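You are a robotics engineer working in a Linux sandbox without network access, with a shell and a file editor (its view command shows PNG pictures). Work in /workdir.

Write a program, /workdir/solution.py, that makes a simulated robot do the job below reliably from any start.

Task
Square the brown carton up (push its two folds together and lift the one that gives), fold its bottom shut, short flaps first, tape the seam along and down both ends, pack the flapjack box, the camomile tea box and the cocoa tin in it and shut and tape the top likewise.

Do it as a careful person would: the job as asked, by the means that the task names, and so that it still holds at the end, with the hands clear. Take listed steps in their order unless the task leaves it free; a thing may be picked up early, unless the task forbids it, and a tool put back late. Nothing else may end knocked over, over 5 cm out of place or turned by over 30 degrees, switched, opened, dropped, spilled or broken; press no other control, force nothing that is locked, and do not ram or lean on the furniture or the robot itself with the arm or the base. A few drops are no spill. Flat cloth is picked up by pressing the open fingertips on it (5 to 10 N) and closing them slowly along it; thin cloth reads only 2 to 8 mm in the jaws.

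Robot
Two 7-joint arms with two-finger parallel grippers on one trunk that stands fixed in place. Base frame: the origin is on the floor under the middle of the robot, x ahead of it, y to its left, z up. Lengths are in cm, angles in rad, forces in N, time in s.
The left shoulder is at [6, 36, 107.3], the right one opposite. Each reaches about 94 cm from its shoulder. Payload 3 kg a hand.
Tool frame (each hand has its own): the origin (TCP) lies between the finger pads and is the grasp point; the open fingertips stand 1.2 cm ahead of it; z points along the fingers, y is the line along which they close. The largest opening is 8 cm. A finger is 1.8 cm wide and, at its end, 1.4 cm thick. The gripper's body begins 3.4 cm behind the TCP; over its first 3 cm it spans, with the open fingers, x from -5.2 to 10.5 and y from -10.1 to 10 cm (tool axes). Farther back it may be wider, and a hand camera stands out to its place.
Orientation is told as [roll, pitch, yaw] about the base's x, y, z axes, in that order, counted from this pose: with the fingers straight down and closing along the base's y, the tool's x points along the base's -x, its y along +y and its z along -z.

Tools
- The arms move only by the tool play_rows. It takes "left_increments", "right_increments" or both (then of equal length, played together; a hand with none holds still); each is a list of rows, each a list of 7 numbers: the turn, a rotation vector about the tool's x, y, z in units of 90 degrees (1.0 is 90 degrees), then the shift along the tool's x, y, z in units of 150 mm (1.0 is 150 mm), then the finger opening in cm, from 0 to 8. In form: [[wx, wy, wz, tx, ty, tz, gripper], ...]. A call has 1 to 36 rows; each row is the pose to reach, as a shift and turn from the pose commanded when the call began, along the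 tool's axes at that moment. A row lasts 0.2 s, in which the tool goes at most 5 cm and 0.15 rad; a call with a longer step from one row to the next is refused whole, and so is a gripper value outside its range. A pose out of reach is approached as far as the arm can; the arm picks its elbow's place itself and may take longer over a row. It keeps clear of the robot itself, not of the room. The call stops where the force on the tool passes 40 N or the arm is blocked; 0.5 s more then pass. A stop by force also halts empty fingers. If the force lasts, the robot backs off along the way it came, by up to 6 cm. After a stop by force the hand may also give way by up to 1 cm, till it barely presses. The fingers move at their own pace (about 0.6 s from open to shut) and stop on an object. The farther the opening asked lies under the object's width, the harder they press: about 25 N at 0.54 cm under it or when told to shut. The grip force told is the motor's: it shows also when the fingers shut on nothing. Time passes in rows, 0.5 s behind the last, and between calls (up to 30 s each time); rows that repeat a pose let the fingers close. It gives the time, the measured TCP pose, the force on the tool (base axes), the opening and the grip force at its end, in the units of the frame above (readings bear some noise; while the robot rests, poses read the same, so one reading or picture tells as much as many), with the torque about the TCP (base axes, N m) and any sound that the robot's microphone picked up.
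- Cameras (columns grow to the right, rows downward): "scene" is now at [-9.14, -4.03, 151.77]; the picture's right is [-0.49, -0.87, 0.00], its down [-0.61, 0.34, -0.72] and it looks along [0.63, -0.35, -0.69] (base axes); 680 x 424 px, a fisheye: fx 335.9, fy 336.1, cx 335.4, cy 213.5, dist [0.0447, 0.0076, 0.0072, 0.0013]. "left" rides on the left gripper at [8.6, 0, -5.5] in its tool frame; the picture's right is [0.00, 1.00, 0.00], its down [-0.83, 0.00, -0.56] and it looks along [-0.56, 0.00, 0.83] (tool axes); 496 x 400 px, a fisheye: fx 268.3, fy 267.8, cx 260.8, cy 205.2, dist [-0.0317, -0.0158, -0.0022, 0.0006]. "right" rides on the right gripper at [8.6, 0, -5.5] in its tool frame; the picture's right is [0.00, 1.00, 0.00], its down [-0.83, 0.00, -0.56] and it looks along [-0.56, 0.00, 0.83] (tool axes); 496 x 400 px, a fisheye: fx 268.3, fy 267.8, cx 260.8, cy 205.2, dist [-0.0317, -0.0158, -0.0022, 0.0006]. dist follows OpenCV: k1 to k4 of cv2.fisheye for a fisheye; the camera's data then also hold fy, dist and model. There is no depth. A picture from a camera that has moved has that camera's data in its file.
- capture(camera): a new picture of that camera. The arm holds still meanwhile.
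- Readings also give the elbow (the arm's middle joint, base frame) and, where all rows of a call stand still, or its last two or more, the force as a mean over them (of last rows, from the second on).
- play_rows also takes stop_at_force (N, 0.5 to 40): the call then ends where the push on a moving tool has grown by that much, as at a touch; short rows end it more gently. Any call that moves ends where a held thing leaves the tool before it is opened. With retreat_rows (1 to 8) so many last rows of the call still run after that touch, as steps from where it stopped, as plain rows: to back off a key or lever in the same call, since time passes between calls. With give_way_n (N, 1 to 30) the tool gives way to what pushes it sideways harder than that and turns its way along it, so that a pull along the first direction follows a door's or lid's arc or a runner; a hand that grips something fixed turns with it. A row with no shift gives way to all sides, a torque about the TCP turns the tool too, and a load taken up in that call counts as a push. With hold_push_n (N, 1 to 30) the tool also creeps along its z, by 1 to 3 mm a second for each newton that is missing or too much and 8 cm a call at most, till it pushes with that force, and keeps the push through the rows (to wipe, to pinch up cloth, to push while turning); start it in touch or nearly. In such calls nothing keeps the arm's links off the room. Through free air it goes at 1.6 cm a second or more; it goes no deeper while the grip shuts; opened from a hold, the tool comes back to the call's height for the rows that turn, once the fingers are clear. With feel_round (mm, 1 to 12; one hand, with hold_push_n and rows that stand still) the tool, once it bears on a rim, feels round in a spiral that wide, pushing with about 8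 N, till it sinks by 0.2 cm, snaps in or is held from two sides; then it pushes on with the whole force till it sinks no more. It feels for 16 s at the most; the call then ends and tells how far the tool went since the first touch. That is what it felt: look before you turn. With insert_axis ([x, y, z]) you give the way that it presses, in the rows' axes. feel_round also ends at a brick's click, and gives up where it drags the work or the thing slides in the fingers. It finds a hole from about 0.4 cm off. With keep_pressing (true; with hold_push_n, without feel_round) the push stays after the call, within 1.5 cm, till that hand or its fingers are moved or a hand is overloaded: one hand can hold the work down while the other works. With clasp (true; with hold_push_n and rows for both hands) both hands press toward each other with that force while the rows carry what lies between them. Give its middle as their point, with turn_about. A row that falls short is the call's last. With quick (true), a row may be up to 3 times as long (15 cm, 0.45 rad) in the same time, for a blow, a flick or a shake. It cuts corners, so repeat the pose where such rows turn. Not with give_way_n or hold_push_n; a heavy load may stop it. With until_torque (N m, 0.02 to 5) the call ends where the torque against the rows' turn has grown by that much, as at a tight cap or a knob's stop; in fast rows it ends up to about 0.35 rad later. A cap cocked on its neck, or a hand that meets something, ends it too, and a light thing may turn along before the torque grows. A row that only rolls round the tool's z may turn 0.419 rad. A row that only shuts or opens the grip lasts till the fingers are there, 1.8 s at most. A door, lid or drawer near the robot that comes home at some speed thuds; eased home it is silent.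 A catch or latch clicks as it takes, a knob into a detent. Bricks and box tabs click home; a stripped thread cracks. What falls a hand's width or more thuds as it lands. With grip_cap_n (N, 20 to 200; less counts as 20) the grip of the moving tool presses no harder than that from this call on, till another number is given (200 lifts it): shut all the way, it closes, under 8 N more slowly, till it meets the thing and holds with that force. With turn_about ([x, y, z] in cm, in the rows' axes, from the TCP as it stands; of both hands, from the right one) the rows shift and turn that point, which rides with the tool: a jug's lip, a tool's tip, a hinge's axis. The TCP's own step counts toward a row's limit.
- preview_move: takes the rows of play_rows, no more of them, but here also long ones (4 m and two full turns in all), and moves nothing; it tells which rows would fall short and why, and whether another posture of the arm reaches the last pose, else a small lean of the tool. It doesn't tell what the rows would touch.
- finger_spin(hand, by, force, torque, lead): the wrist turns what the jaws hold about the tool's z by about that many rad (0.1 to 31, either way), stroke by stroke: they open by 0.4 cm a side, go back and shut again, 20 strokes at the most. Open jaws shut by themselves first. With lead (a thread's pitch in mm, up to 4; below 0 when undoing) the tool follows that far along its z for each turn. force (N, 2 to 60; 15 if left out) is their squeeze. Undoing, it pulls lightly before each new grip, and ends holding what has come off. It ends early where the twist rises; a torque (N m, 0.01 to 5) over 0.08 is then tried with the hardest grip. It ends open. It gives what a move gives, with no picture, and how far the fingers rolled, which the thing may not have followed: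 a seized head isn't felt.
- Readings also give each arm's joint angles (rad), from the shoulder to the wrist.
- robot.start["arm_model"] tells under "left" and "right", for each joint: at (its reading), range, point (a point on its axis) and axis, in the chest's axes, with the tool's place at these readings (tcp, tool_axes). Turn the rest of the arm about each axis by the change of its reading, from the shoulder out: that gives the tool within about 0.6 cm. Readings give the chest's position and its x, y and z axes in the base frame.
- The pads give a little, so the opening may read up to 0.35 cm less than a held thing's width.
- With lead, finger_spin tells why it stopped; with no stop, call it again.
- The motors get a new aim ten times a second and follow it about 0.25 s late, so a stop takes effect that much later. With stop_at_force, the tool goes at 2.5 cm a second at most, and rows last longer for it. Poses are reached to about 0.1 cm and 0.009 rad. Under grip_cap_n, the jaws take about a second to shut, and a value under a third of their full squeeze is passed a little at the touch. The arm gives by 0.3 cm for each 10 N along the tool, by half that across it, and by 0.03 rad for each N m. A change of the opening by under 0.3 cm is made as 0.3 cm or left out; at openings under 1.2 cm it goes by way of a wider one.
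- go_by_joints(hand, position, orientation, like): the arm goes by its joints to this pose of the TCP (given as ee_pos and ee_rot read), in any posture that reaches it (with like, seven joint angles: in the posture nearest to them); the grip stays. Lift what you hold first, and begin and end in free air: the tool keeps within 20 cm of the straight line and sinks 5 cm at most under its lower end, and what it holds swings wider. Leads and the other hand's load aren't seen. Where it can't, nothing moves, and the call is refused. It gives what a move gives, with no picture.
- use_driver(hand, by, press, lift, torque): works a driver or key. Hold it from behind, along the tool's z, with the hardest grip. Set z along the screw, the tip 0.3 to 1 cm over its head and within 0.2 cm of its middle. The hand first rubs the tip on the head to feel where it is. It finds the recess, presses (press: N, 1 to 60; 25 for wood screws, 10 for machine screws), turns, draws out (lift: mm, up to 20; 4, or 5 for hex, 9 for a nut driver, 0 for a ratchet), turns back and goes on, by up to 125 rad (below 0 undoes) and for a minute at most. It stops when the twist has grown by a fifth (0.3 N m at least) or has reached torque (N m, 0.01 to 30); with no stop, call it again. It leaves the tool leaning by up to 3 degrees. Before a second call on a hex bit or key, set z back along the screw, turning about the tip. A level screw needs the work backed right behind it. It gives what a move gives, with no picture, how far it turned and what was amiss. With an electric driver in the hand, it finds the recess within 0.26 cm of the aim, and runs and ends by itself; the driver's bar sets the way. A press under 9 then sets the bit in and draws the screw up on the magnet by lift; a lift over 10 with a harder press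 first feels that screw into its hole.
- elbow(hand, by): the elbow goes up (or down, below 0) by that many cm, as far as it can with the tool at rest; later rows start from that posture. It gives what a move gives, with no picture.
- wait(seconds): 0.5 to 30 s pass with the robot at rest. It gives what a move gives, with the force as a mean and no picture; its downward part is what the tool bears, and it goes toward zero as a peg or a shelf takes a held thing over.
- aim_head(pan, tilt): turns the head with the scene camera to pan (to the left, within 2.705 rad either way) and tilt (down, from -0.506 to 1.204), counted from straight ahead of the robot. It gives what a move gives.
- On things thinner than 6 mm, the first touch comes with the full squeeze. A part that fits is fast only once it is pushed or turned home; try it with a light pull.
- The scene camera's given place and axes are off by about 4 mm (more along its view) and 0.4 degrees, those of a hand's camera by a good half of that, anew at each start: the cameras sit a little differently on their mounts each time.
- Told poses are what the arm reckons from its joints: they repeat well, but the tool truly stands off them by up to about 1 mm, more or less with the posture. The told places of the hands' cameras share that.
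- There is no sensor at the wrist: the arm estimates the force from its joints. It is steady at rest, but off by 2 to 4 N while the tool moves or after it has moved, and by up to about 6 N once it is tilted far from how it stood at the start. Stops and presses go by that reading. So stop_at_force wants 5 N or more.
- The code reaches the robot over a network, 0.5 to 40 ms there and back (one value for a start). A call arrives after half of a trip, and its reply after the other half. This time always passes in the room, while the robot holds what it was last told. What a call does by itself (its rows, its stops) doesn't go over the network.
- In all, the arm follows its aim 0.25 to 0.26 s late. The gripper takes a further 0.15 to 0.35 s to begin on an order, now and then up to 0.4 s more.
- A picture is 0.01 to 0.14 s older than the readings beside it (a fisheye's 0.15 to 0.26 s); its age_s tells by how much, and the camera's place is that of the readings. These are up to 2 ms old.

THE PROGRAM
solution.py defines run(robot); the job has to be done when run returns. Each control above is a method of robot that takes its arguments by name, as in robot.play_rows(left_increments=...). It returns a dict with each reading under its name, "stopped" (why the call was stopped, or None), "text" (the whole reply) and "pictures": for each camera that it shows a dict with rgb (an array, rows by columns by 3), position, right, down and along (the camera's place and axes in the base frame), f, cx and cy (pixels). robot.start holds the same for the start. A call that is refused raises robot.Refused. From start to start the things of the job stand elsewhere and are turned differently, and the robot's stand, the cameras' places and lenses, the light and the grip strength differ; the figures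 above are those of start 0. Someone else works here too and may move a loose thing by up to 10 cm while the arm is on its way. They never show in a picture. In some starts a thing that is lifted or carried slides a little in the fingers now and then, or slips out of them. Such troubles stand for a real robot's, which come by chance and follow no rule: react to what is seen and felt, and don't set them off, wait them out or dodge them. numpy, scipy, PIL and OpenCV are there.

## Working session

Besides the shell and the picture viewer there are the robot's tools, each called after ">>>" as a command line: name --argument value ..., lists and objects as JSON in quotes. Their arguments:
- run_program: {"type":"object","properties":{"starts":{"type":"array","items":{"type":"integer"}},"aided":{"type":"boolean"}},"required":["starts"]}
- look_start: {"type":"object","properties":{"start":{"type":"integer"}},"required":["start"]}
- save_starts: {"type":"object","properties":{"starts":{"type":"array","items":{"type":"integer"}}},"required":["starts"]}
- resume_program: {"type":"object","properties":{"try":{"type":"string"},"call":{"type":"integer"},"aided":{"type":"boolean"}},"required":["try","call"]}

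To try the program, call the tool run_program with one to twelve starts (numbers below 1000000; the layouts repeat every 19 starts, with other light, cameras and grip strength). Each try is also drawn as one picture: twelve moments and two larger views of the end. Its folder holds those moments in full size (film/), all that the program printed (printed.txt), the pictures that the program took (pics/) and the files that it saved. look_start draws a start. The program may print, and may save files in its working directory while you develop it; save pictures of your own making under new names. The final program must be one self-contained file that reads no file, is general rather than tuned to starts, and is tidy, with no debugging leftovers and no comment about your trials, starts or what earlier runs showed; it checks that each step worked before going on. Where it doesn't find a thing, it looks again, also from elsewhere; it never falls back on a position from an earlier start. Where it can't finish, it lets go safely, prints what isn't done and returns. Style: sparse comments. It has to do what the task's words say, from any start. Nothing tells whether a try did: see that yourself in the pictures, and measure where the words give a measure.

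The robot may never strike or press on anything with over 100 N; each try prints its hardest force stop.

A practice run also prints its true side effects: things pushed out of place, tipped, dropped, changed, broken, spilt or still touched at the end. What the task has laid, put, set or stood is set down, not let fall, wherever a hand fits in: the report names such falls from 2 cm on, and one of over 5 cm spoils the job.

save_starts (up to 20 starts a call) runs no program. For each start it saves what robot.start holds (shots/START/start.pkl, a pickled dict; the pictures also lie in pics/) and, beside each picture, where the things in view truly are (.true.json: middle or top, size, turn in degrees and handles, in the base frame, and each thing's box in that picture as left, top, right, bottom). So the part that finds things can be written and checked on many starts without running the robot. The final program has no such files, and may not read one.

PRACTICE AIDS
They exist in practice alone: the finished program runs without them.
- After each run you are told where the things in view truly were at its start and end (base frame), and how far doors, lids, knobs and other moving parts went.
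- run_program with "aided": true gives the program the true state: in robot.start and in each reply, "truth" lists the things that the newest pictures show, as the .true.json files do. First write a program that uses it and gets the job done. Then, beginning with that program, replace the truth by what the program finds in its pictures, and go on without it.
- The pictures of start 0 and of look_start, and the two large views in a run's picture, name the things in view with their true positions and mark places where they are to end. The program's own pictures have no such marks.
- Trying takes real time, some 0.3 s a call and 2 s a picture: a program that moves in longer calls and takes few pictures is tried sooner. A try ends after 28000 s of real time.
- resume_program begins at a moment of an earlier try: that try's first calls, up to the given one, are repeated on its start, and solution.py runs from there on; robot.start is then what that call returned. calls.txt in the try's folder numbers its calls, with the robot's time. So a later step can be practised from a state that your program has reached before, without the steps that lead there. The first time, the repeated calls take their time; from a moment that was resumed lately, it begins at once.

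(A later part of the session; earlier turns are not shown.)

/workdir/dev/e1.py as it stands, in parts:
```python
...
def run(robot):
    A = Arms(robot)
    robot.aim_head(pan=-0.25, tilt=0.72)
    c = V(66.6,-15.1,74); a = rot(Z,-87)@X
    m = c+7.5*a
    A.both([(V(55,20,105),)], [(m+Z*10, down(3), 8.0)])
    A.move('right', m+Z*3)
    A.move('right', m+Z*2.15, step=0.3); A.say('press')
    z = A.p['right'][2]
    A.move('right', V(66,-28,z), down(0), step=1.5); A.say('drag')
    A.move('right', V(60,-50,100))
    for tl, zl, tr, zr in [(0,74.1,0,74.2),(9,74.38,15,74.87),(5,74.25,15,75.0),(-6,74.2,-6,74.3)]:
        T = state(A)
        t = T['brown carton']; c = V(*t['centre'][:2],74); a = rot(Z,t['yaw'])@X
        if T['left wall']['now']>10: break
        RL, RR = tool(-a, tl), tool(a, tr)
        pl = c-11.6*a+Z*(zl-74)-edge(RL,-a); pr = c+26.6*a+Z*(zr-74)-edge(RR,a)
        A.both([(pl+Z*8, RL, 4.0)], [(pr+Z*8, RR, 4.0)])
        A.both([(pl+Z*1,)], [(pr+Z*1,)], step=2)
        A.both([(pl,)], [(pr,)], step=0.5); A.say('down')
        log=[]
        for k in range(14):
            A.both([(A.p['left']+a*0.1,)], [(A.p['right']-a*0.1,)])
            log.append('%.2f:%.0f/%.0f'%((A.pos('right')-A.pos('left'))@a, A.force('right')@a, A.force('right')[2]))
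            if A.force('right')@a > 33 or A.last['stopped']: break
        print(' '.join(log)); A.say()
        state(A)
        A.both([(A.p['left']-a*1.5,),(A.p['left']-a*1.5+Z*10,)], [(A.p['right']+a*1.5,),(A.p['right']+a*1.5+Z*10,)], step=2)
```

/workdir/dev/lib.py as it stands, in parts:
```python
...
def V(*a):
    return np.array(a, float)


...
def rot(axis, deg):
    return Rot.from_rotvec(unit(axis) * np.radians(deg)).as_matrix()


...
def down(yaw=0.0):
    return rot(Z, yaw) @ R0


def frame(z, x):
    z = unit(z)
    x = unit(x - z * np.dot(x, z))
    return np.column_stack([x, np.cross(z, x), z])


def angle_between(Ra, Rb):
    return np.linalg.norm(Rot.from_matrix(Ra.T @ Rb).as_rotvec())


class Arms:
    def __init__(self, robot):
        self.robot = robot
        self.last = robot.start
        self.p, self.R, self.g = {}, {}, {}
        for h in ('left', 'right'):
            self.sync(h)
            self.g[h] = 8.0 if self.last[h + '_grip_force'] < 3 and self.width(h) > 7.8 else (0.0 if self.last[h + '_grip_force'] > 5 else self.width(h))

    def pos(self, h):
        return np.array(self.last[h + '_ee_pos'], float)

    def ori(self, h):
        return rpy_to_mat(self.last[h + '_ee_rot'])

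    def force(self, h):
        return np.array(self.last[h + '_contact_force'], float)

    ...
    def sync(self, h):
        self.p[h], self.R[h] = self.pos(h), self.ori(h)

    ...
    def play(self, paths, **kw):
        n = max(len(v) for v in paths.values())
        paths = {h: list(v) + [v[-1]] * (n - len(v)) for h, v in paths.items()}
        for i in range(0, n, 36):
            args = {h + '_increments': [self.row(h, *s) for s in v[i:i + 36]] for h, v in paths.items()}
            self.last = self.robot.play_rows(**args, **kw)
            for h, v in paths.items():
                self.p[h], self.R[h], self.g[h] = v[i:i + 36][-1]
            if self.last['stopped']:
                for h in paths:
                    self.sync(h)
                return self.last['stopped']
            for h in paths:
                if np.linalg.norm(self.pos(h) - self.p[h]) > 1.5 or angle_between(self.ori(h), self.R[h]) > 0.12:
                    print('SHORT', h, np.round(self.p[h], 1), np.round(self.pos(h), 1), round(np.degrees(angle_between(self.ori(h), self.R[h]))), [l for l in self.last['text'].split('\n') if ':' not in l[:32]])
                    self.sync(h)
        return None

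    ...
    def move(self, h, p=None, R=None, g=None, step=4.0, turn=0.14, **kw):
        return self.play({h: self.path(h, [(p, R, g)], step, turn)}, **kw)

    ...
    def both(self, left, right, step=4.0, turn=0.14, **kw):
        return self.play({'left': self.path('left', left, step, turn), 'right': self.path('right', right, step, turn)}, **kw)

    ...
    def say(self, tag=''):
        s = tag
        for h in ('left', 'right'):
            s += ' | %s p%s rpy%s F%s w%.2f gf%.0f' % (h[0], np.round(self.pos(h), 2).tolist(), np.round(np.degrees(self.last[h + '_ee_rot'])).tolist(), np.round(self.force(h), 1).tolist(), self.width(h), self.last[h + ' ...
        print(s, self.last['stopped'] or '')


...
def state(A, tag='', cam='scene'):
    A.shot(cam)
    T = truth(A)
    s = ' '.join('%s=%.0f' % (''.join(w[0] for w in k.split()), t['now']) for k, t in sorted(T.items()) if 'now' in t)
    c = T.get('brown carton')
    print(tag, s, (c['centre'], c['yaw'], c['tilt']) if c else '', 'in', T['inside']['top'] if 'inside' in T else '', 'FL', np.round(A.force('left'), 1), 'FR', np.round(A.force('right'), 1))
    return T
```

>>> run_program --starts '[1]' --aided true

```text
start 1: the program ran to its end; ended at 76 s after 86 calls; force stops 0; side effects: none; picture: runs/010_start1/film.png
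truly, at the start (base frame, cm): brown carton middle [66.6, -15.1, 74.2], turned -87.0 degrees; flapjack box middle [71.8, 6.3, 76.1], turned 152.0 degrees; brown carton inside top [61.7, -15.3, 81.8], turned -87.0 degrees; camomile tea box middle [86.4, 13.5, 76.4], turned -152.0 degrees; cocoa tin middle [60.6, 16.3, 76.8], turned 78.0 degrees; brown carton back bottom flap middle [58.1, -30.5, 75.1], turned to 0.0 degrees (shut 90.0, open 0.0); brown carton back wall middle [67.5, -30.0, 75.1], turned to 178.0 degrees (shut 90.0, open 0.0); brown carton front bottom flap middle [57.3, -15.6, 74.2], turned to 0.0 degrees (shut 90.0, open 0.0); brown carton back top flap middle [76.8, -29.5, 75.1], turned to 0.0 degrees (shut 90.0, open 0.0); brown carton left bottom flap middle [57.5, -12.0, 74.8], turned to 0.0 degrees (shut 90.0, open 0.0); brown carton left wall middle [66.4, -11.5, 74.8], turned to 2.0 degrees (shut 90.0, open 0.0); brown carton front top flap middle [76.0, -14.5, 74.2], turned to 0.0 degrees (shut 90.0, open 0.0); brown carton left top flap middle [75.4, -11.0, 74.8], turned to 0.0 degrees (shut 90.0, open 0.0); red tape gun middle [81.9, -57.9, 76.9], turned 28.0 degrees
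truly, at the end (base frame, cm): brown carton middle [66.0, -19.9, 74.2], turned -88.0 degrees; flapjack box middle [71.8, 6.3, 76.1], turned 152.0 degrees; brown carton inside top [61.0, -20.1, 81.8], turned -88.0 degrees; camomile tea box middle [86.4, 13.5, 76.4], turned -152.0 degrees; cocoa tin middle [60.6, 16.3, 76.8], turned 78.0 degrees; brown carton left wall middle [65.8, -16.4, 74.8], turned to 2.0 degrees (shut 90.0, open 0.0); brown carton back wall middle [66.5, -34.9, 75.1], turned to 178.0 degrees (shut 90.0, open 0.0); brown carton left top flap middle [74.8, -16.0, 74.8], turned to 0.0 degrees (shut 90.0, open 0.0); brown carton left bottom flap middle [56.8, -16.7, 74.8], turned to 0.0 degrees (shut 90.0, open 0.0); brown carton back bottom flap middle [57.2, -35.2, 75.1], turned to 0.0 degrees (shut 90.0, open 0.0); brown carton back top flap middle [75.9, -34.5, 75.1], turned to 0.0 degrees (shut 90.0, open 0.0); brown carton front top flap middle [75.3, -19.5, 74.2], turned to 0.0 degrees (shut 90.0, open 0.0); brown carton front bottom flap middle [56.6, -20.3, 74.2], turned to 0.0 degrees (shut 90.0, open 0.0); red tape gun middle [81.9, -57.9, 76.9], turned 28.0 degrees; carton leaflet middle [105.5, -16.2, 87.3], turned -94.0 degrees
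truly, parts that move: brown carton back bottom flap turns from 90 (shut) to 0 (open) degrees: 0 at the start, 0 to 0 on the way, 0 at the end; brown carton back wall turns from 90 (shut) to 0 (open) degrees: 178 at the start, 178 to 178 on the way, 178 at the end; brown carton front bottom flap turns from 90 (shut) to 0 (open) degrees: 0 at the start, 0 to 0.1 on the way, 0 at the end; brown carton back top flap turns from 90 (shut) to 0 (open) degrees: 0 at the start, 0 to 0 on the way, 0 at the end; brown carton left bottom flap turns from 90 (shut) to 0 (open) degrees: 0 at the start, 0 to 0 on the way, 0 at the end; brown carton left wall turns from 90 (shut) to 0 (open) degrees: 2 at the start, 2 to 2 on the way, 2 at the end; brown carton front top flap turns from 90 (shut) to 0 (open) degrees: 0 at the start, 0 to 0 on the way, 0 at the end; brown carton left top flap turns from 90 (shut) to 0 (open) degrees: 0 at the start, 0 to 0 on the way, 0 at the end
95, 75.49] rpy[-0.0, -0.0, -88.0] F[-0.2, -13.4, -1.7] w3.99 gf0 
 bbf=0 btf=0 bw=178 fbf=0 ftf=0 lbf=0 ltf=0 lw=2 ([65.9, -20.1, 74.2], -88.0, 0) in [61.0, -20.3, 81.9] FL [-1.2 17.7  2.7] FR [ -0.2 -13.4  -1.7]
 bbf=0 btf=0 bw=178 fbf=0 ftf=0 lbf=0 ltf=0 lw=2 ([65.9, -20.1, 74.2], -88.0, 0) in [61.0, -20.3, 81.8] FL [ 0.4  1.3 -0.9] FR [-1.3  1.9 -1.4]
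down | l p[65.48, -7.43, 75.45] rpy[0.0, 9.0, 92.0] F[0.6, 1.8, 1.5] w3.99 gf0 | r p[66.9, -47.8, 75.84] rpy[-0.0, 15.0, -88.0] F[-1.0, 1.3, -0.3] w3.99 gf0 
40.29:-1/-0 40.09:-1/-0 39.76:-2/0 39.57:-1/-0 39.41:-1/1 39.23:-1/0 39.13:0/-0 39.12:3/1 39.10:4/1 39.08:7/0 39.07:6/0 39.06:11/-0 39.05:13/-0 39.05:15/-1
 | l p[65.63, -8.13, 75.4] rpy[0.0, 9.0, 92.0] F[-1.9, 16.6, 5.4] w3.99 gf0 | r p[66.78, -47.16, 75.86] rpy[0.0, 14.0, -88.0] F[-0.7, -15.1, -0.6] w3.99 gf0 
 bbf=0 btf=0 bw=178 fbf=0 ftf=0 lbf=0 ltf=0 lw=2 ([66.1, -20.1, 74.2], -88.0, 0) in [61.1, -20.3, 81.8] FL [-1.9 16.6  5.4] FR [ -0.7 -15.1  -0.6]
 bbf=0 btf=0 bw=178 fbf=0 ftf=0 lbf=0 ltf=0 lw=2 ([66.0, -20.1, 74.2], -88.0, 0) in [61.0, -20.3, 81.8] FL [-0.7  2.7  1.4] FR [-1.3  1.2 -0.3]
down | l p[65.56, -7.54, 75.36] rpy[0.0, 5.0, 92.0] F[-0.4, 1.6, 1.2] w3.99 gf0 | r p[66.98, -47.76, 75.91] rpy[-0.0, 15.0, -88.0] F[1.1, 2.5, 1.7] w3.99 gf0 
40.08:-2/2 39.86:-2/2 39.65:-2/2 39.46:-3/1 39.28:-3/1 39.12:-2/1 39.09:-0/1 39.08:1/1 39.08:4/1 39.07:6/1 39.06:7/0 39.07:9/1 39.07:13/1 39.06:14/1
 | l p[65.75, -8.17, 75.3] rpy[0.0, 5.0, 92.0] F[-0.6, 17.7, 3.6] w3.99 gf0 | r p[66.86, -47.22, 75.97] rpy[-0.0, 14.0, -88.0] F[-0.9, -14.4, 0.6] w3.99 gf0 
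 bbf=0 btf=0 bw=178 fbf=0 ftf=0 lbf=0 ltf=0 lw=2 ([66.1, -20.1, 74.2], -88.0, 0) in [61.2, -20.3, 81.8] FL [-0.6 17.7  3.6] FR [ -0.9 -14.4   0.6]
 bbf=0 btf=0 bw=178 fbf=0 ftf=0 lbf=0 ltf=0 lw=2 ([66.0, -20.0, 74.2], -88.0, 0) in [61.0, -20.2, 81.8] FL [-0.8  0.9 -0.9] FR [2.  1.5 0.6]
down | l p[65.55, -7.67, 75.47] rpy[-0.0, -6.0, 92.0] F[0.9, 1.1, -0.2] w3.99 gf0 | r p[66.94, -47.19, 75.57] rpy[0.0, -6.0, -88.0] F[0.1, 2.0, -0.7] w3.99 gf0 
39.35:-2/-1 39.17:-2/-1 38.94:-2/-1 38.76:-2/-0 38.65:-2/0 38.62:0/0 38.60:2/0 38.58:5/-0 38.57:6/-1 38.57:8/-1 38.55:10/-1 38.55:11/-1 38.53:12/-1 38.52:16/-0
 | l p[65.81, -8.18, 75.4] rpy[0.0, -6.0, 92.0] F[-3.0, 17.5, 3.3] w3.99 gf0 | r p[66.83, -46.69, 75.55] rpy[0.0, -6.0, -88.0] F[1.4, -16.1, -0.1] w3.99 gf0 
 bbf=0 btf=0 bw=178 fbf=0 ftf=0 lbf=0 ltf=0 lw=2 ([66.0, -19.9, 74.2], -88.0, 0) in [61.1, -20.1, 81.8] FL [-3.  17.5  3.3] FR [  1.4 -16.1  -0.1]
```

```bash
cd /workdir; head -12 $(ls -d runs/* | tail -1)/printed.txt | cut -c1-220
```

```text
press | l p[54.98, 20.07, 104.97] rpy[0.0, 0.0, 0.0] F[0.3, 1.3, -0.3] w8.02 gf0 | r p[67.02, -22.54, 76.45] rpy[-0.0, 0.0, 3.0] F[-3.5, -0.6, 5.7] w7.98 gf0 
drag | l p[54.99, 20.07, 104.96] rpy[0.0, 0.0, 0.0] F[1.0, 2.1, -0.2] w8.02 gf0 | r p[66.07, -27.84, 76.47] rpy[-0.0, -0.0, 0.0] F[0.5, 3.7, 4.8] w7.98 gf0 
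 bbf=0 btf=0 bw=178 fbf=0 ftf=0 lbf=0 ltf=0 lw=2 ([65.9, -20.1, 74.2], -88.0, 0) in [60.9, -20.3, 81.8] FL [ 0.   0.9 -0.1] FR [-1.   4.3 -0.8]
down | l p[65.43, -7.58, 75.27] rpy[0.0, -0.0, 92.0] F[-0.4, 1.0, 0.6] w3.99 gf0 | r p[66.84, -47.55, 75.4] rpy[-0.0, -0.0, -88.0] F[-0.2, 2.3, -1.7] w3.99 gf0 
39.80:-2/-1 39.60:-2/-2 39.37:-2/-1 39.14:-2/-1 38.97:-2/-2 38.75:-2/-1 38.71:0/-1 38.72:2/-2 38.72:4/-2 38.71:6/-2 38.73:9/-2 38.72:9/-1 38.72:10/-1 38.70:13/-2
 | l p[65.73, -8.26, 75.24] rpy[0.0, -1.0, 92.0] F[-1.2, 17.7, 2.7] w3.99 gf0 | r p[66.78, -46.95, 75.49] rpy[-0.0, -0.0, -88.0] F[-0.2, -13.4, -1.7] w3.99 gf0 
 bbf=0 btf=0 bw=178 fbf=0 ftf=0 lbf=0 ltf=0 lw=2 ([65.9, -20.1, 74.2], -88.0, 0) in [61.0, -20.3, 81.9] FL [-1.2 17.7  2.7] FR [ -0.2 -13.4  -1.7]
 bbf=0 btf=0 bw=178 fbf=0 ftf=0 lbf=0 ltf=0 lw=2 ([65.9, -20.1, 74.2], -88.0, 0) in [61.0, -20.3, 81.8] FL [ 0.4  1.3 -0.9] FR [-1.3  1.9 -1.4]
down | l p[65.48, -7.43, 75.45] rpy[0.0, 9.0, 92.0] F[0.6, 1.8, 1.5] w3.99 gf0 | r p[66.9, -47.8, 75.84] rpy[-0.0, 15.0, -88.0] F[-1.0, 1.3, -0.3] w3.99 gf0 
40.29:-1/-0 40.09:-1/-0 39.76:-2/0 39.57:-1/-0 39.41:-1/1 39.23:-1/0 39.13:0/-0 39.12:3/1 39.10:4/1 39.08:7/0 39.07:6/0 39.06:11/-0 39.05:13/-0 39.05:15/-1
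 | l p[65.63, -8.13, 75.4] rpy[0.0, 9.0, 92.0] F[-1.9, 16.6, 5.4] w3.99 gf0 | r p[66.78, -47.16, 75.86] rpy[0.0, 14.0, -88.0] F[-0.7, -15.1, -0.6] w3.99 gf0 
 bbf=0 btf=0 bw=178 fbf=0 ftf=0 lbf=0 ltf=0 lw=2 ([66.1, -20.1, 74.2], -88.0, 0) in [61.1, -20.3, 81.8] FL [-1.9 16.6  5.4] FR [ -0.7 -15.1  -0.6]
```

```bash
cd /workdir; python3 - <<'EOF'
s=open('dev/e1.py').read()
s=s.replace("[(A.p['left']+a*0.1,)], [(A.p['right']-a*0.1,)]","[(A.p['left']+a*0.2,)], [(A.p['right']-a*0.2,)]").replace("c-11.6*a","c-11.3*a").replace("c+26.6*a","c+26.3*a").replace("A.force('right')@a > 33","A.force('right')@a > 31")
s=s.replace("; A.say('down')","").replace("; A.say('press')","").replace("; A.say('drag')","").replace("-a*1.5","-a*3").replace("+a*1.5","+a*3")
open('dev/e1.py','w').write(s)
EOF
cat dev/lib.py dev/e1.py > solution.py
```

```text
(no output)
```

>>> run_program --starts '[1]' --aided true

```text
start 1: the program ran to its end; ended at 69 s after 75 calls; force stops 0; side effects: none; picture: runs/011_start1/film.png
truly, at the start (base frame, cm): brown carton middle [66.6, -15.1, 74.2], turned -87.0 degrees; flapjack box middle [71.8, 6.3, 76.1], turned 152.0 degrees; brown carton inside top [61.7, -15.3, 81.8], turned -87.0 degrees; camomile tea box middle [86.4, 13.5, 76.4], turned -152.0 degrees; cocoa tin middle [60.6, 16.3, 76.8], turned 78.0 degrees; brown carton back bottom flap middle [58.1, -30.5, 75.1], turned to 0.0 degrees (shut 90.0, open 0.0); brown carton back wall middle [67.5, -30.0, 75.1], turned to 178.0 degrees (shut 90.0, open 0.0); brown carton front bottom flap middle [57.3, -15.6, 74.2], turned to 0.0 degrees (shut 90.0, open 0.0); brown carton back top flap middle [76.8, -29.5, 75.1], turned to 0.0 degrees (shut 90.0, open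 0.0); brown carton left bottom flap middle [57.5, -12.0, 74.8], turned to 0.0 degrees (shut 90.0, open 0.0); brown carton left wall middle [66.4, -11.5, 74.8], turned to 2.0 degrees (shut 90.0, open 0.0); brown carton front top flap middle [76.0, -14.5, 74.2], turned to 0.0 degrees (shut 90.0, open 0.0); brown carton left top flap middle [75.4, -11.0, 74.8], turned to 0.0 degrees (shut 90.0, open 0.0); red tape gun middle [81.9, -57.9, 76.9], turned 28.0 degrees
truly, at the end (base frame, cm): brown carton middle [66.2, -20.2, 74.2], turned -88.0 degrees; flapjack box middle [71.8, 6.3, 76.1], turned 152.0 degrees; brown carton inside top [61.2, -20.4, 81.8], turned -88.0 degrees; camomile tea box middle [86.4, 13.5, 76.4], turned -152.0 degrees; cocoa tin middle [60.6, 16.3, 76.8], turned 78.0 degrees; brown carton left wall middle [66.1, -16.7, 74.8], turned to 2.0 degrees (shut 90.0, open 0.0); brown carton back wall middle [66.8, -35.2, 75.1], turned to 178.0 degrees (shut 90.0, open 0.0); brown carton left top flap middle [75.1, -16.3, 74.8], turned to 0.0 degrees (shut 90.0, open 0.0); brown carton left bottom flap middle [57.1, -17.0, 74.8], turned to 0.0 degrees (shut 90.0, open 0.0); brown carton back bottom flap middle [57.4, -35.5, 75.1], turned to 0.0 degrees (shut 90.0, open 0.0); brown carton back top flap middle [76.1, -34.8, 75.1], turned to 0.0 degrees (shut 90.0, open 0.0); brown carton front top flap middle [75.6, -19.8, 74.2], turned to 0.1 degrees (shut 90.0, open 0.0); brown carton front bottom flap middle [56.8, -20.5, 74.2], turned to 0.3 degrees (shut 90.0, open 0.0); red tape gun middle [81.9, -57.9, 76.9], turned 28.0 degrees; carton leaflet middle [105.5, -16.2, 87.3], turned -94.0 degrees
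truly, parts that move: brown carton back bottom flap turns from 90 (shut) to 0 (open) degrees: 0 at the start, 0 to 0 on the way, 0 at the end; brown carton back wall turns from 90 (shut) to 0 (open) degrees: 178 at the start, 177 to 178 on the way, 178 at the end; brown carton front bottom flap turns from 90 (shut) to 0 (open) degrees: 0 at the start, 0 to 0.3 on the way, 0.3 at the end; brown carton back top flap turns from 90 (shut) to 0 (open) degrees: 0 at the start, 0 to 0 on the way, 0 at the end; brown carton left bottom flap turns from 90 (shut) to 0 (open) degrees: 0 at the start, 0 to 0 on the way, 0 at the end; brown carton left wall turns from 90 (shut) to 0 (open) degrees: 2 at the start, 2 to 3.1 on the way, 2 at the end; brown carton front top flap turns from 90 (shut) to 0 (open) degrees: 0 at the start, 0 to 0.1 on the way, 0.1 at the end; brown carton left top flap turns from 90 (shut) to 0 (open) degrees: 0 at the start, 0 to 0 on the way, 0 at the end
 39.14:4/-1 39.11:7/-1 39.07:11/-1 39.05:14/-1 39.05:18/-1 39.03:22/0 39.02:26/-0 38.99:29/-1 38.98:32/-0
 | l p[66.15, -8.22, 75.46] rpy[0.0, 9.0, 92.0] F[-3.6, 34.4, 6.5] w3.99 gf0 | r p[66.93, -47.2, 76.12] rpy[0.0, 14.0, -89.0] F[0.2, -32.1, -0.3] w3.99 gf0 
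 bbf=0 btf=0 bw=177 fbf=0 ftf=0 lbf=0 ltf=0 lw=3 ([66.5, -20.2, 74.2], -88.0, 0) in [61.5, -20.3, 81.8] FL [-3.6 34.4  6.5] FR [  0.2 -32.1  -0.3]
 bbf=0 btf=0 bw=178 fbf=0 ftf=0 lbf=0 ltf=0 lw=2 ([66.1, -20.0, 74.2], -88.0, 0) in [61.1, -20.2, 81.8] FL [-1.   0.7  0. ] FR [ 1.1  3.1 -2. ]
SHORT left [65.7 -7.7 75.4] [65.3 -9.2 76. ] 1 ["left joints allow a turn about the tool's z of: [6.283, -0.175]", "right joints allow a turn about the tool's z of: [1.222, -5.411]"]
SHORT right [ 67.1 -47.5  75.9] [ 67.2 -46.   76.5] 1 ["left joints allow a turn about the tool's z of: [6.283, -0.175]", "right joints allow a turn about the tool's z of: [1.222, -5.411]"]
36.88:1/14 36.71:6/13 36.60:9/13 36.44:12/12 36.21:14/12 35.88:15/12 35.49:15/14 35.10:16/14 34.38:12/17 33.88:8/16 33.67:9/15 33.24:9/15 32.85:9/15 32.43:9/15
 | l p[65.59, -11.63, 76.07] rpy[-0.0, 6.0, 92.0] F[-1.8, 9.4, 12.5] w3.99 gf0 | r p[67.23, -44.02, 76.65] rpy[0.0, 15.0, -88.0] F[-1.0, -8.7, 15.3] w3.99 gf0 
 bbf=0 btf=0 bw=178 fbf=0 ftf=0 lbf=0 ltf=0 lw=2 ([66.1, -20.0, 74.2], -87.0, 0) in [61.2, -20.2, 81.8] FL [-1.8  9.4 12.5] FR [-1.  -8.7 15.3]
 bbf=0 btf=0 bw=178 fbf=0 ftf=0 lbf=0 ltf=0 lw=2 ([66.2, -20.1, 74.2], -88.0, 0) in [61.2, -20.3, 81.8] FL [0.8 0.5 0.2] FR [-0.6  2.  -1.1]
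SHORT left [65.8 -9.8 75.5] [66.4 -8.4 75.3] 1 ["left joints allow a turn about the tool's z of: [6.109, 0.0]", "right joints allow a turn about the tool's z of: [1.222, -5.76]"]
SHORT right [ 67.1 -45.4  75.6] [ 67.  -47.   75.3] 0 ["left joints allow a turn about the tool's z of: [6.109, 0.0]", "right joints allow a turn about the tool's z of: [1.222, -5.76]"]
39.16:2/6 38.94:5/6 38.64:6/6 38.61:10/6 38.61:13/6 38.60:16/5 38.61:20/5 38.57:25/4 38.58:28/5 38.56:33/4
 | l p[66.49, -8.45, 75.34] rpy[0.0, -7.0, 92.0] F[-0.4, 35.9, 13.8] w3.99 gf0 | r p[66.97, -47.02, 75.32] rpy[0.0, -6.0, -88.0] F[4.5, -32.6, 4.2] w4.03 gf0 
 bbf=0 btf=0 bw=178 fbf=0 ftf=0 lbf=0 ltf=0 lw=2 ([66.2, -20.2, 74.2], -88.0, 0) in [61.2, -20.4, 81.8] FL [-0.4 35.9 13.8] FR [  4.5 -32.6   4.2]
SHORT right [ 67.1 -49.8  85.3] [ 67.1 -48.3  84.9] 0 ["left joints allow a turn about the tool's z of: [6.109, -0.175]", "right joints allow a turn about the tool's z of: [1.222, -5.585]"]
```

```bash
cd /workdir; head -5 $(ls -d runs/* | tail -1)/printed.txt | cut -c1-220
```

```text
 bbf=0 btf=0 bw=178 fbf=0 ftf=0 lbf=0 ltf=0 lw=2 ([66.0, -20.0, 74.2], -88.0, 0) in [61.0, -20.2, 81.8] FL [ 0.5  1.3 -0.6] FR [-1.4  3.4 -1.5]
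SHORT left [65.6 -9.8 75.3] [66.1 -8.2 75.2] 1 ["left joints allow a turn about the tool's z of: [6.283, 0.0]", "right joints allow a turn about the tool's z of: [1.222, -5.585]"]
SHORT right [ 66.9 -45.2  75.4] [ 66.8 -46.8  75.6] 1 ["left joints allow a turn about the tool's z of: [6.283, 0.0]", "right joints allow a turn about the tool's z of: [1.222, -5.585]"]
39.01:-1/-0 38.73:2/-0 38.72:7/-0 38.71:10/-1 38.69:15/-1 38.68:19/-1 38.70:22/-1 38.68:26/-1 38.68:30/-0 38.66:34/-1
 | l p[66.07, -8.18, 75.24] rpy[0.0, -1.0, 92.0] F[-1.2, 33.9, 4.8] w3.99 gf0 | r p[66.75, -46.84, 75.57] rpy[-0.0, -1.0, -89.0] F[3.1, -33.6, -0.6] w3.99 gf0 
```

```bash
cd /workdir; python3 - <<'EOF'
s=open('dev/lib.py').read()
i=s.index("                if np.linalg.norm(self.pos(h) - self.p[h]) > 1.5"); j=s.index("                    self.sync(h)",i)
s=s[:i]+"""                if h + ' hand out of reach' in self.last['text']:
                    print('SHORT', h, np.round(self.p[h], 1), np.round(self.pos(h), 1), round(np.degrees(angle_between(self.ori(h), self.R[h]))), [l[55:] for l in self.last['text'].split('\\n') if 'out of reach' in l])
"""+s[j:]
open('dev/lib.py','w').write(s)
EOF
cat > dev/e1.py <<'EOF'
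def tool(out, tilt, cam_out=False):
    t=np.radians(tilt)
    return frame(-Z*np.cos(t)-out*np.sin(t), out if cam_out else -out)
def edge(R, out):
    s = -np.sign(R[:,0]@out)
    return R@V(0.9*s,0,1.2)
def run(robot):
    A = Arms(robot)
    robot.aim_head(pan=-0.25, tilt=0.72)
    c = V(66.6,-15.1,74); a = rot(Z,-87)@X
    m = c+7.5*a
    A.both([(V(55,20,105),)], [(m+Z*10, down(3), 8.0)])
    A.move('right', m+Z*3)
    A.move('right', m+Z*2.15, step=0.3)
    z = A.p['right'][2]
    A.move('right', V(66,-28,z), down(0), step=1.5)
    A.move('right', V(60,-50,100))
    tl, zl, tr, zr = (9,74.38,15,74.87)
    T = state(A)
    t = T['brown carton']; c = V(*t['centre'][:2],74); a = rot(Z,t['yaw'])@X
    RL, RR = tool(-a, tl), tool(a, tr)
    pl = c-11.3*a+Z*(zl-74)-edge(RL,-a); pr = c+26.3*a+Z*(zr-74)-edge(RR,a)
    A.both([(pl+Z*8, RL, 4.0)], [(pr+Z*8, RR, 4.0)])
    A.both([(pl+Z*1,)], [(pr+Z*1,)], step=2)
    A.both([(pl,)], [(pr,)], step=0.5)
    A.both([(pl+a*1.4,)], [(pr-a*1.4,)], step=0.3)
    state(A); A.say()
    for th,pre in [(4,1.1),(6,1.1),(9,1.0),(13,0.7),(20,0.3),(30,0.1),(40,0)]:
        t=np.radians(th)
        A.both([(pl+a*(0.3+pre),)], [(pr -a*(0.3+pre)+ a*15*(np.cos(t)-1) + Z*15*(np.sin(t)-0.035),)], step=0.7)
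        state(A, th)
    A.move('right', A.p['right']+a*3+Z*1)
    state(A,'rel')
    robot.wait(seconds=5)
    state(A,'rel')
EOF
cat dev/lib.py dev/e1.py > solution.py
```

```text
(no output)
```

>>> run_program --starts '[1]' --aided true

```text
start 1: the program ran to its end; ended at 31 s after 30 calls; force stops 0; side effects: none; picture: runs/012_start1/film.png
truly, at the start (base frame, cm): brown carton middle [66.6, -15.1, 74.2], turned -87.0 degrees; flapjack box middle [71.8, 6.3, 76.1], turned 152.0 degrees; brown carton inside top [61.7, -15.3, 81.8], turned -87.0 degrees; camomile tea box middle [86.4, 13.5, 76.4], turned -152.0 degrees; cocoa tin middle [60.6, 16.3, 76.8], turned 78.0 degrees; brown carton back bottom flap middle [58.1, -30.5, 75.1], turned to 0.0 degrees (shut 90.0, open 0.0); brown carton back wall middle [67.5, -30.0, 75.1], turned to 178.0 degrees (shut 90.0, open 0.0); brown carton front bottom flap middle [57.3, -15.6, 74.2], turned to 0.0 degrees (shut 90.0, open 0.0); brown carton back top flap middle [76.8, -29.5, 75.1], turned to 0.0 degrees (shut 90.0, open 0.0); brown carton left bottom flap middle [57.5, -12.0, 74.8], turned to 0.0 degrees (shut 90.0, open 0.0); brown carton left wall middle [66.4, -11.5, 74.8], turned to 2.0 degrees (shut 90.0, open 0.0); brown carton front top flap middle [76.0, -14.5, 74.2], turned to 0.0 degrees (shut 90.0, open 0.0); brown carton left top flap middle [75.4, -11.0, 74.8], turned to 0.0 degrees (shut 90.0, open 0.0); red tape gun middle [81.9, -57.9, 76.9], turned 28.0 degrees
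truly, at the end (base frame, cm): brown carton middle [65.7, -20.2, 74.2], turned -88.0 degrees; flapjack box middle [71.8, 6.3, 76.1], turned 152.0 degrees; brown carton inside top [60.7, -20.4, 81.8], turned -88.0 degrees; camomile tea box middle [86.4, 13.5, 76.4], turned -152.0 degrees; cocoa tin middle [60.6, 16.3, 76.8], turned 78.0 degrees; brown carton left wall middle [65.5, -16.7, 75.2], turned to 4.9 degrees (shut 90.0, open 0.0); brown carton left top flap middle [74.5, -16.3, 75.2], turned to -0.0 degrees (shut 90.0, open 0.0); brown carton left bottom flap middle [56.6, -17.0, 75.2], turned to 0.0 degrees (shut 90.0, open 0.0); brown carton front top flap middle [75.1, -19.8, 74.2], turned to 0.4 degrees (shut 90.0, open 0.0); brown carton back wall middle [66.3, -35.1, 75.9], turned to 175.1 degrees (shut 90.0, open 0.0); brown carton front bottom flap middle [56.3, -20.6, 74.2], turned to 0.0 degrees (shut 90.0, open 0.0); brown carton back top flap middle [75.7, -34.8, 75.9], turned to 0.0 degrees (shut 90.0, open 0.0); brown carton back bottom flap middle [56.9, -35.5, 75.9], turned to 0.0 degrees (shut 90.0, open 0.0); red tape gun middle [81.9, -57.9, 76.9], turned 28.0 degrees; carton leaflet middle [105.5, -16.2, 87.3], turned -94.0 degrees
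truly, parts that move: brown carton back bottom flap turns from 90 (shut) to 0 (open) degrees: 0 at the start, 0 to 0 on the way, 0 at the end; brown carton back wall turns from 90 (shut) to 0 (open) degrees: 178 at the start, 146.4 to 178 on the way, 175.1 at the end; brown carton front bottom flap turns from 90 (shut) to 0 (open) degrees: 0 at the start, 0 to 0.1 on the way, 0 at the end; brown carton back top flap turns from 90 (shut) to 0 (open) degrees: 0 at the start, 0 to 0 on the way, 0 at the end; brown carton left bottom flap turns from 90 (shut) to 0 (open) degrees: 0 at the start, 0 to 0 on the way, 0 at the end; brown carton left wall turns from 90 (shut) to 0 (open) degrees: 2 at the start, 2 to 33.6 on the way, 4.9 at the end; brown carton front top flap turns from 90 (shut) to 0 (open) degrees: 0 at the start, 0 to 0.4 on the way, 0.4 at the end; brown carton left top flap turns from 90 (shut) to 0 (open) degrees: 0 at the start, 0 to 0 on the way, -0 at the end
 bbf=0 btf=0 bw=178 fbf=0 ftf=0 lbf=0 ltf=0 lw=2 ([65.9, -20.1, 74.2], -88.0, 0) in [61.0, -20.3, 81.8] FL [-0.9  1.3  0.2] FR [-0.6  1.2 -1.3]
 bbf=0 btf=0 bw=177 fbf=0 ftf=0 lbf=0 ltf=0 lw=3 ([65.9, -20.2, 74.2], -88.0, 0) in [61.0, -20.3, 81.8] FL [-2.  20.3  0.5] FR [  1.6 -18.6  -0.7]
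 | l p[65.77, -8.14, 75.33] rpy[0.0, 8.0, 92.0] F[-2.0, 20.3, 0.5] w3.99 gf0 | r p[66.8, -47.2, 75.99] rpy[0.0, 14.0, -88.0] F[1.6, -18.6, -0.7] w4.03 gf1 
4 bbf=0 btf=0 bw=176 fbf=0 ftf=0 lbf=0 ltf=0 lw=4 ([65.9, -20.1, 74.2], -88.0, 0) in [61.0, -20.3, 81.8] FL [-1.9 20.6  0. ] FR [  2.1 -18.5  -0.5]
6 bbf=0 btf=0 bw=173 fbf=0 ftf=0 lbf=0 ltf=0 lw=7 rbf=-0 ([65.9, -20.1, 74.2], -88.0, 0) in [61.0, -20.3, 81.8] FL [-1.8 20.6  0.1] FR [  1.9 -17.1  -1.3]
9 bbf=0 btf=0 bw=170 fbf=0 ftf=0 lbf=0 ltf=0 lw=10 rbf=-0 ([65.9, -20.1, 74.2], -88.0, 0) in [61.0, -20.3, 81.8] FL [-2.4 19.1 -0.2] FR [  1.7 -16.9  -2.3]
13 bbf=0 btf=0 bw=167 fbf=0 ftf=0 lbf=0 ltf=0 lw=13 rbf=-0 ([65.8, -20.1, 74.2], -88.0, 0) in [60.9, -20.3, 81.9] FL [-1.4 13.  -0.2] FR [ -0.4 -11.1  -1.5]
20 bbf=0 btf=0 bw=167 fbf=0 ftf=0 lbf=0 ltf=0 lw=13 rbf=-0 ([65.7, -19.9, 74.7], -88.0, 3) in [60.7, -19.7, 82.4] FL [-2.9  8.1 -1.4] FR [-1.  -7.4  0. ]
30 bbf=0 btf=0 bw=167 fbf=0 ftf=0 lbf=0 ltf=0 lw=13 rbf=-0 ([65.7, -19.6, 75.5], -88.0, 7) in [60.7, -18.9, 83.1] FL [-2.4 10.4 -0.1] FR [  0.8 -11.5   0.6]
40 bbf=0 btf=0 bw=146 fbf=0 ftf=0 lbf=0 ltf=0 lw=34 rbf=-0 ([65.7, -19.8, 74.6], -88.0, 2) in [60.8, -19.7, 82.3] FL [-0.1  7.7  0.4] FR [ 0.  -6.4  0.4]
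rel bbf=0 btf=0 bw=175 fbf=0 ftf=0 lbf=0 ltf=-0 lw=5 ([65.7, -20.2, 74.2], -88.0, 0) in [60.7, -20.4, 81.8] FL [-0.7  2.   0.8] FR [-0.2  0.6 -0.6]
rel bbf=0 btf=0 bw=175 fbf=0 ftf=0 lbf=0 ltf=-0 lw=5 ([65.7, -20.2, 74.2], -88.0, 0) in [60.7, -20.4, 81.8] FL [-0.7  2.   0.8] FR [-0.2  0.6 -0.6]
```

```bash
cd /workdir; python3 - <<'EOF'
s=open('dev/e1.py').read()
i=s.index("    for th,pre in")
s=s[:i]+'''    eL = c-11*a+Z*(zl-74); hinge = c+11*a+Z*0.35
    def pose(th, pre, tL, zL, xL, tR, r, o):
        t=np.radians(th); RL=tool(-a,tL); RR=tool(a,tR)
        return (c-11*a+a*(pre+xL)+Z*zL-edge(RL,-a), RL), (hinge+r*(a*np.cos(t)+Z*np.sin(t))+a*(o-pre)-edge(RR,a), RR)
    def go(*ps):
        ws=[pose(*p) for p in ps]
        for w in ws: A.both([w[0]],[w[1]],step=1.0,turn=0.06)
        state(A, ps[-1][0])
    go((6,1.1,9,.38,0,15,15,0),(13,1.0,9,.38,0,15,15,0),(20,0.9,9,.38,0,15,15,0),(30,0.7,15,.55,0,15,15,0))
    go((45,0.5,28,.95,0.2,15,14.8,0.2))
    go((60,0.3,40,1.3,0.3,15,14.6,0.3))
    go((75,0.2,47,1.5,0.0,20,14.4,0.35))
    for k in range(1):
        A.move('right', A.p['right']+a*4+Z*0); state(A,'back')
        A.move('right', A.p['right']+a*4-Z*2); state(A,'back')
        A.move('right', A.p['right']+a*4-Z*2); state(A,'back')
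        A.move('right', A.p['right']+a*3-Z*2); state(A,'back')
    robot.wait(seconds=5)
    state(A,'rel')
'''
open('dev/e1.py','w').write(s)
EOF
cat dev/lib.py dev/e1.py > solution.py
```

```text
(no output)
```

>>> run_program --starts '[1]' --aided true

```text
start 1: the program ran to its end; ended at 35 s after 33 calls; force stops 0; side effects: none; picture: runs/013_start1/film.png
truly, at the start (base frame, cm): brown carton middle [66.6, -15.1, 74.2], turned -87.0 degrees; flapjack box middle [71.8, 6.3, 76.1], turned 152.0 degrees; brown carton inside top [61.7, -15.3, 81.8], turned -87.0 degrees; camomile tea box middle [86.4, 13.5, 76.4], turned -152.0 degrees; cocoa tin middle [60.6, 16.3, 76.8], turned 78.0 degrees; brown carton back bottom flap middle [58.1, -30.5, 75.1], turned to 0.0 degrees (shut 90.0, open 0.0); brown carton back wall middle [67.5, -30.0, 75.1], turned to 178.0 degrees (shut 90.0, open 0.0); brown carton front bottom flap middle [57.3, -15.6, 74.2], turned to 0.0 degrees (shut 90.0, open 0.0); brown carton back top flap middle [76.8, -29.5, 75.1], turned to 0.0 degrees (shut 90.0, open 0.0); brown carton left bottom flap middle [57.5, -12.0, 74.8], turned to 0.0 degrees (shut 90.0, open 0.0); brown carton left wall middle [66.4, -11.5, 74.8], turned to 2.0 degrees (shut 90.0, open 0.0); brown carton front top flap middle [76.0, -14.5, 74.2], turned to 0.0 degrees (shut 90.0, open 0.0); brown carton left top flap middle [75.4, -11.0, 74.8], turned to 0.0 degrees (shut 90.0, open 0.0); red tape gun middle [81.9, -57.9, 76.9], turned 28.0 degrees
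truly, at the end (base frame, cm): brown carton middle [66.0, -20.5, 74.2], turned -88.0 degrees; flapjack box middle [71.8, 6.3, 76.1], turned 152.0 degrees; brown carton inside top [61.1, -20.7, 81.8], turned -88.0 degrees; camomile tea box middle [86.4, 13.5, 76.4], turned -152.0 degrees; cocoa tin middle [60.6, 16.3, 76.8], turned 78.0 degrees; brown carton left wall middle [65.9, -16.3, 77.6], turned to 23.8 degrees (shut 90.0, open 0.0); brown carton left bottom flap middle [56.9, -16.6, 77.6], turned to 0.0 degrees (shut 90.0, open 0.0); brown carton left top flap middle [74.9, -16.0, 77.6], turned to 0.0 degrees (shut 90.0, open 0.0); brown carton right wall middle [66.6, -38.4, 77.2], turned to 23.8 degrees (shut 90.0, open 0.0); brown carton front bottom flap middle [56.6, -20.8, 74.2], turned to 0.2 degrees (shut 90.0, open 0.0); brown carton front top flap middle [75.4, -20.2, 74.2], turned to 0.0 degrees (shut 90.0, open 0.0); brown carton right bottom flap middle [57.7, -38.7, 77.2], turned to -0.0 degrees (shut 90.0, open 0.0); brown carton right top flap middle [75.6, -38.1, 77.2], turned to -0.0 degrees (shut 90.0, open 0.0); brown carton back wall middle [66.5, -34.2, 80.6], turned to 156.2 degrees (shut 90.0, open 0.0); red tape gun middle [81.9, -57.9, 76.9], turned 28.0 degrees; brown carton back bottom flap middle [57.1, -34.5, 80.6], turned to 0.0 degrees (shut 90.0, open 0.0)
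truly, parts that move: brown carton back bottom flap turns from 90 (shut) to 0 (open) degrees: 0 at the start, 0 to 0 on the way, 0 at the end; brown carton back wall turns from 90 (shut) to 0 (open) degrees: 178 at the start, 102.6 to 178 on the way, 156.2 at the end; brown carton front bottom flap turns from 90 (shut) to 0 (open) degrees: 0 at the start, 0 to 0.2 on the way, 0.2 at the end; brown carton back top flap turns from 90 (shut) to 0 (open) degrees: 0 at the start, 0 to 0 on the way, 0 at the end; brown carton left bottom flap turns from 90 (shut) to 0 (open) degrees: 0 at the start, 0 to 0 on the way, 0 at the end; brown carton left wall turns from 90 (shut) to 0 (open) degrees: 2 at the start, 2 to 77.4 on the way, 23.8 at the end; brown carton front top flap turns from 90 (shut) to 0 (open) degrees: 0 at the start, 0 to 0 on the way, 0 at the end; brown carton left top flap turns from 90 (shut) to 0 (open) degrees: 0 at the start, 0 to 0 on the way, 0 at the end
 bbf=0 btf=0 bw=178 fbf=0 ftf=0 lbf=0 ltf=0 lw=2 ([66.0, -20.3, 74.2], -88.0, 0) in [61.0, -20.5, 81.8] FL [-0.3  1.8 -0.6] FR [-1.2  3.1 -1.2]
 bbf=0 btf=0 bw=178 fbf=0 ftf=0 lbf=0 ltf=0 lw=2 ([66.3, -20.4, 74.2], -88.0, 0) in [61.3, -20.5, 81.8] FL [-2.8 21.6  3.4] FR [  0.4 -17.   -0.2]
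 | l p[65.89, -8.38, 75.43] rpy[0.0, 8.0, 92.0] F[-2.8, 21.6, 3.4] w3.99 gf0 | r p[66.88, -47.41, 75.95] rpy[0.0, 14.0, -88.0] F[0.4, -17.0, -0.2] w3.99 gf0 
30 bbf=0 btf=0 bw=149 fbf=0 ftf=0 lbf=0 ltf=0 lw=31 rbf=-0 ([66.2, -20.4, 74.2], -88.0, 0) in [61.3, -20.6, 81.9] FL [-0.5 12.7 -0.5] FR [ -0.5 -10.8   1.2]
45 bbf=0 btf=0 bw=133 fbf=0 ftf=0 lbf=0 ltf=0 lw=47 rbf=-0 ([66.2, -20.5, 74.4], -88.0, 1) in [61.3, -20.9, 82.1] FL [-1.6 11.7 -0.4] FR [-0.1 -6.2  4. ]
60 bbf=0 btf=0 bw=118 fbf=0 ftf=0 lbf=0 ltf=0 lw=62 rbf=-0 rw=62 ([66.2, -20.5, 74.6], -88.0, 2) in [61.2, -21.0, 82.3] FL [-0.7  8.7  0.7] FR [ 0.  -5.9  5.4]
75 bbf=0 btf=0 bw=103 fbf=0 ftf=0 lbf=0 ltf=0 lw=77 rbf=-0 rw=77 ([66.1, -20.4, 74.8], -88.0, 3) in [61.2, -21.0, 82.5] FL [-1.9  6.   0.4] FR [-0.6 -3.5  6.6]
back bbf=0 btf=0 bw=121 fbf=0 ftf=0 lbf=0 ltf=0 lw=59 rbf=-0 rw=59 ([66.0, -20.4, 75.3], -88.0, 0) in [61.1, -20.6, 83.0] FL [-2.5  4.7  0.2] FR [-1.   0.5 -1.4]
back bbf=0 btf=0 bw=156 fbf=0 ftf=0 lbf=0 ltf=0 lw=24 rbf=-0 ([66.0, -20.5, 74.7], -88.0, 3) in [61.1, -21.0, 82.3] FL [-2.1  3.9  1. ] FR [-1.2  1.3 -0.7]
back bbf=0 btf=0 bw=156 fbf=0 ftf=0 lbf=0 ltf=0 lw=24 rbf=-0 ([66.0, -20.5, 74.2], -88.0, 0) in [61.1, -20.7, 81.8] FL [-2.5  3.7  1. ] FR [ 0.1  1.  -0.3]
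back bbf=0 btf=0 bw=156 fbf=0 ftf=0 lbf=0 ltf=0 lw=24 rbf=-0 ([66.0, -20.5, 74.2], -88.0, 0) in [61.1, -20.7, 81.8] FL [-1.2  4.4  1.4] FR [-0.5  0.5 -0.8]
rel bbf=0 btf=0 bw=156 fbf=0 ftf=0 lbf=0 ltf=0 lw=24 rbf=-0 ([66.0, -20.5, 74.2], -88.0, 0) in [61.1, -20.7, 81.8] FL [-1.2  4.4  1.4] FR [-0.5  0.5 -0.8]
```

```bash
cd /workdir; python3 - <<'EOF'
s=open('dev/e1.py').read()
i=s.index("    for k in range(1):")
s=s[:i]+'''    def back():
        for p in [(60,0.3,40,1.3,0.3,15,14.6,0.3),(45,0.0,28,.95,0.2,15,14.8,0.2),(30,0.0,28,.95,0.2,15,14.8,0.2),(20,0.0,28,.95,0.2,15,14.8,0.8)]:
            w=pose(*p); A.both([w[0]],[w[1]],step=1.0,turn=0.06)
        state(A,'back')
    def fwd(far=False):
        go((30,0.0,28,.95,0.2,15,14.8,0.2),(45,0.5,28,.95,0.2,15,14.8,0.2),(60,0.3,40,1.3,0.3,15,14.6,0.3),(75,0.2,47,1.5,0.0,20,14.4,0.35))
        if far:
            go((85,0.1,56,2.4,0.0,20,14.2,0.35))
            go((95,0.1,66,3.4,-0.4,20,14.0,0.35))
            go((103,0.1,74,4.2,-1.0,20,14.0,0.35))
    back(); fwd(); back(); fwd()
    robot.wait(seconds=30); state(A,'held')
    back()
    robot.wait(seconds=20); state(A,'rest')
    fwd(True)
    for p in [(95,0.1,66,3.4,-0.4,20,14.0,0.35),(85,0.1,56,2.4,0.0,20,14.2,0.35),(75,0.2,47,1.5,0.0,20,14.4,0.35)]:
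        w=pose(*p); A.both([w[0]],[w[1]],step=1.0,turn=0.06)
    back()
'''
open('dev/e1.py','w').write(s)
s=open('dev/lib.py').read()
s=s.replace("for k, t in sorted(T.items()) if 'now' in t)","for k, t in sorted(T.items()) if 'now' in t and (abs(t['now']) > 1 and k != 'back wall' or k == 'back wall' and 'left wall' not in T))").replace(", 'in', T['inside']['top'] if 'inside' in T else ''","")
open('dev/lib.py','w').write(s)
EOF
cat dev/lib.py dev/e1.py > solution.py
```

```text
(no output)
```

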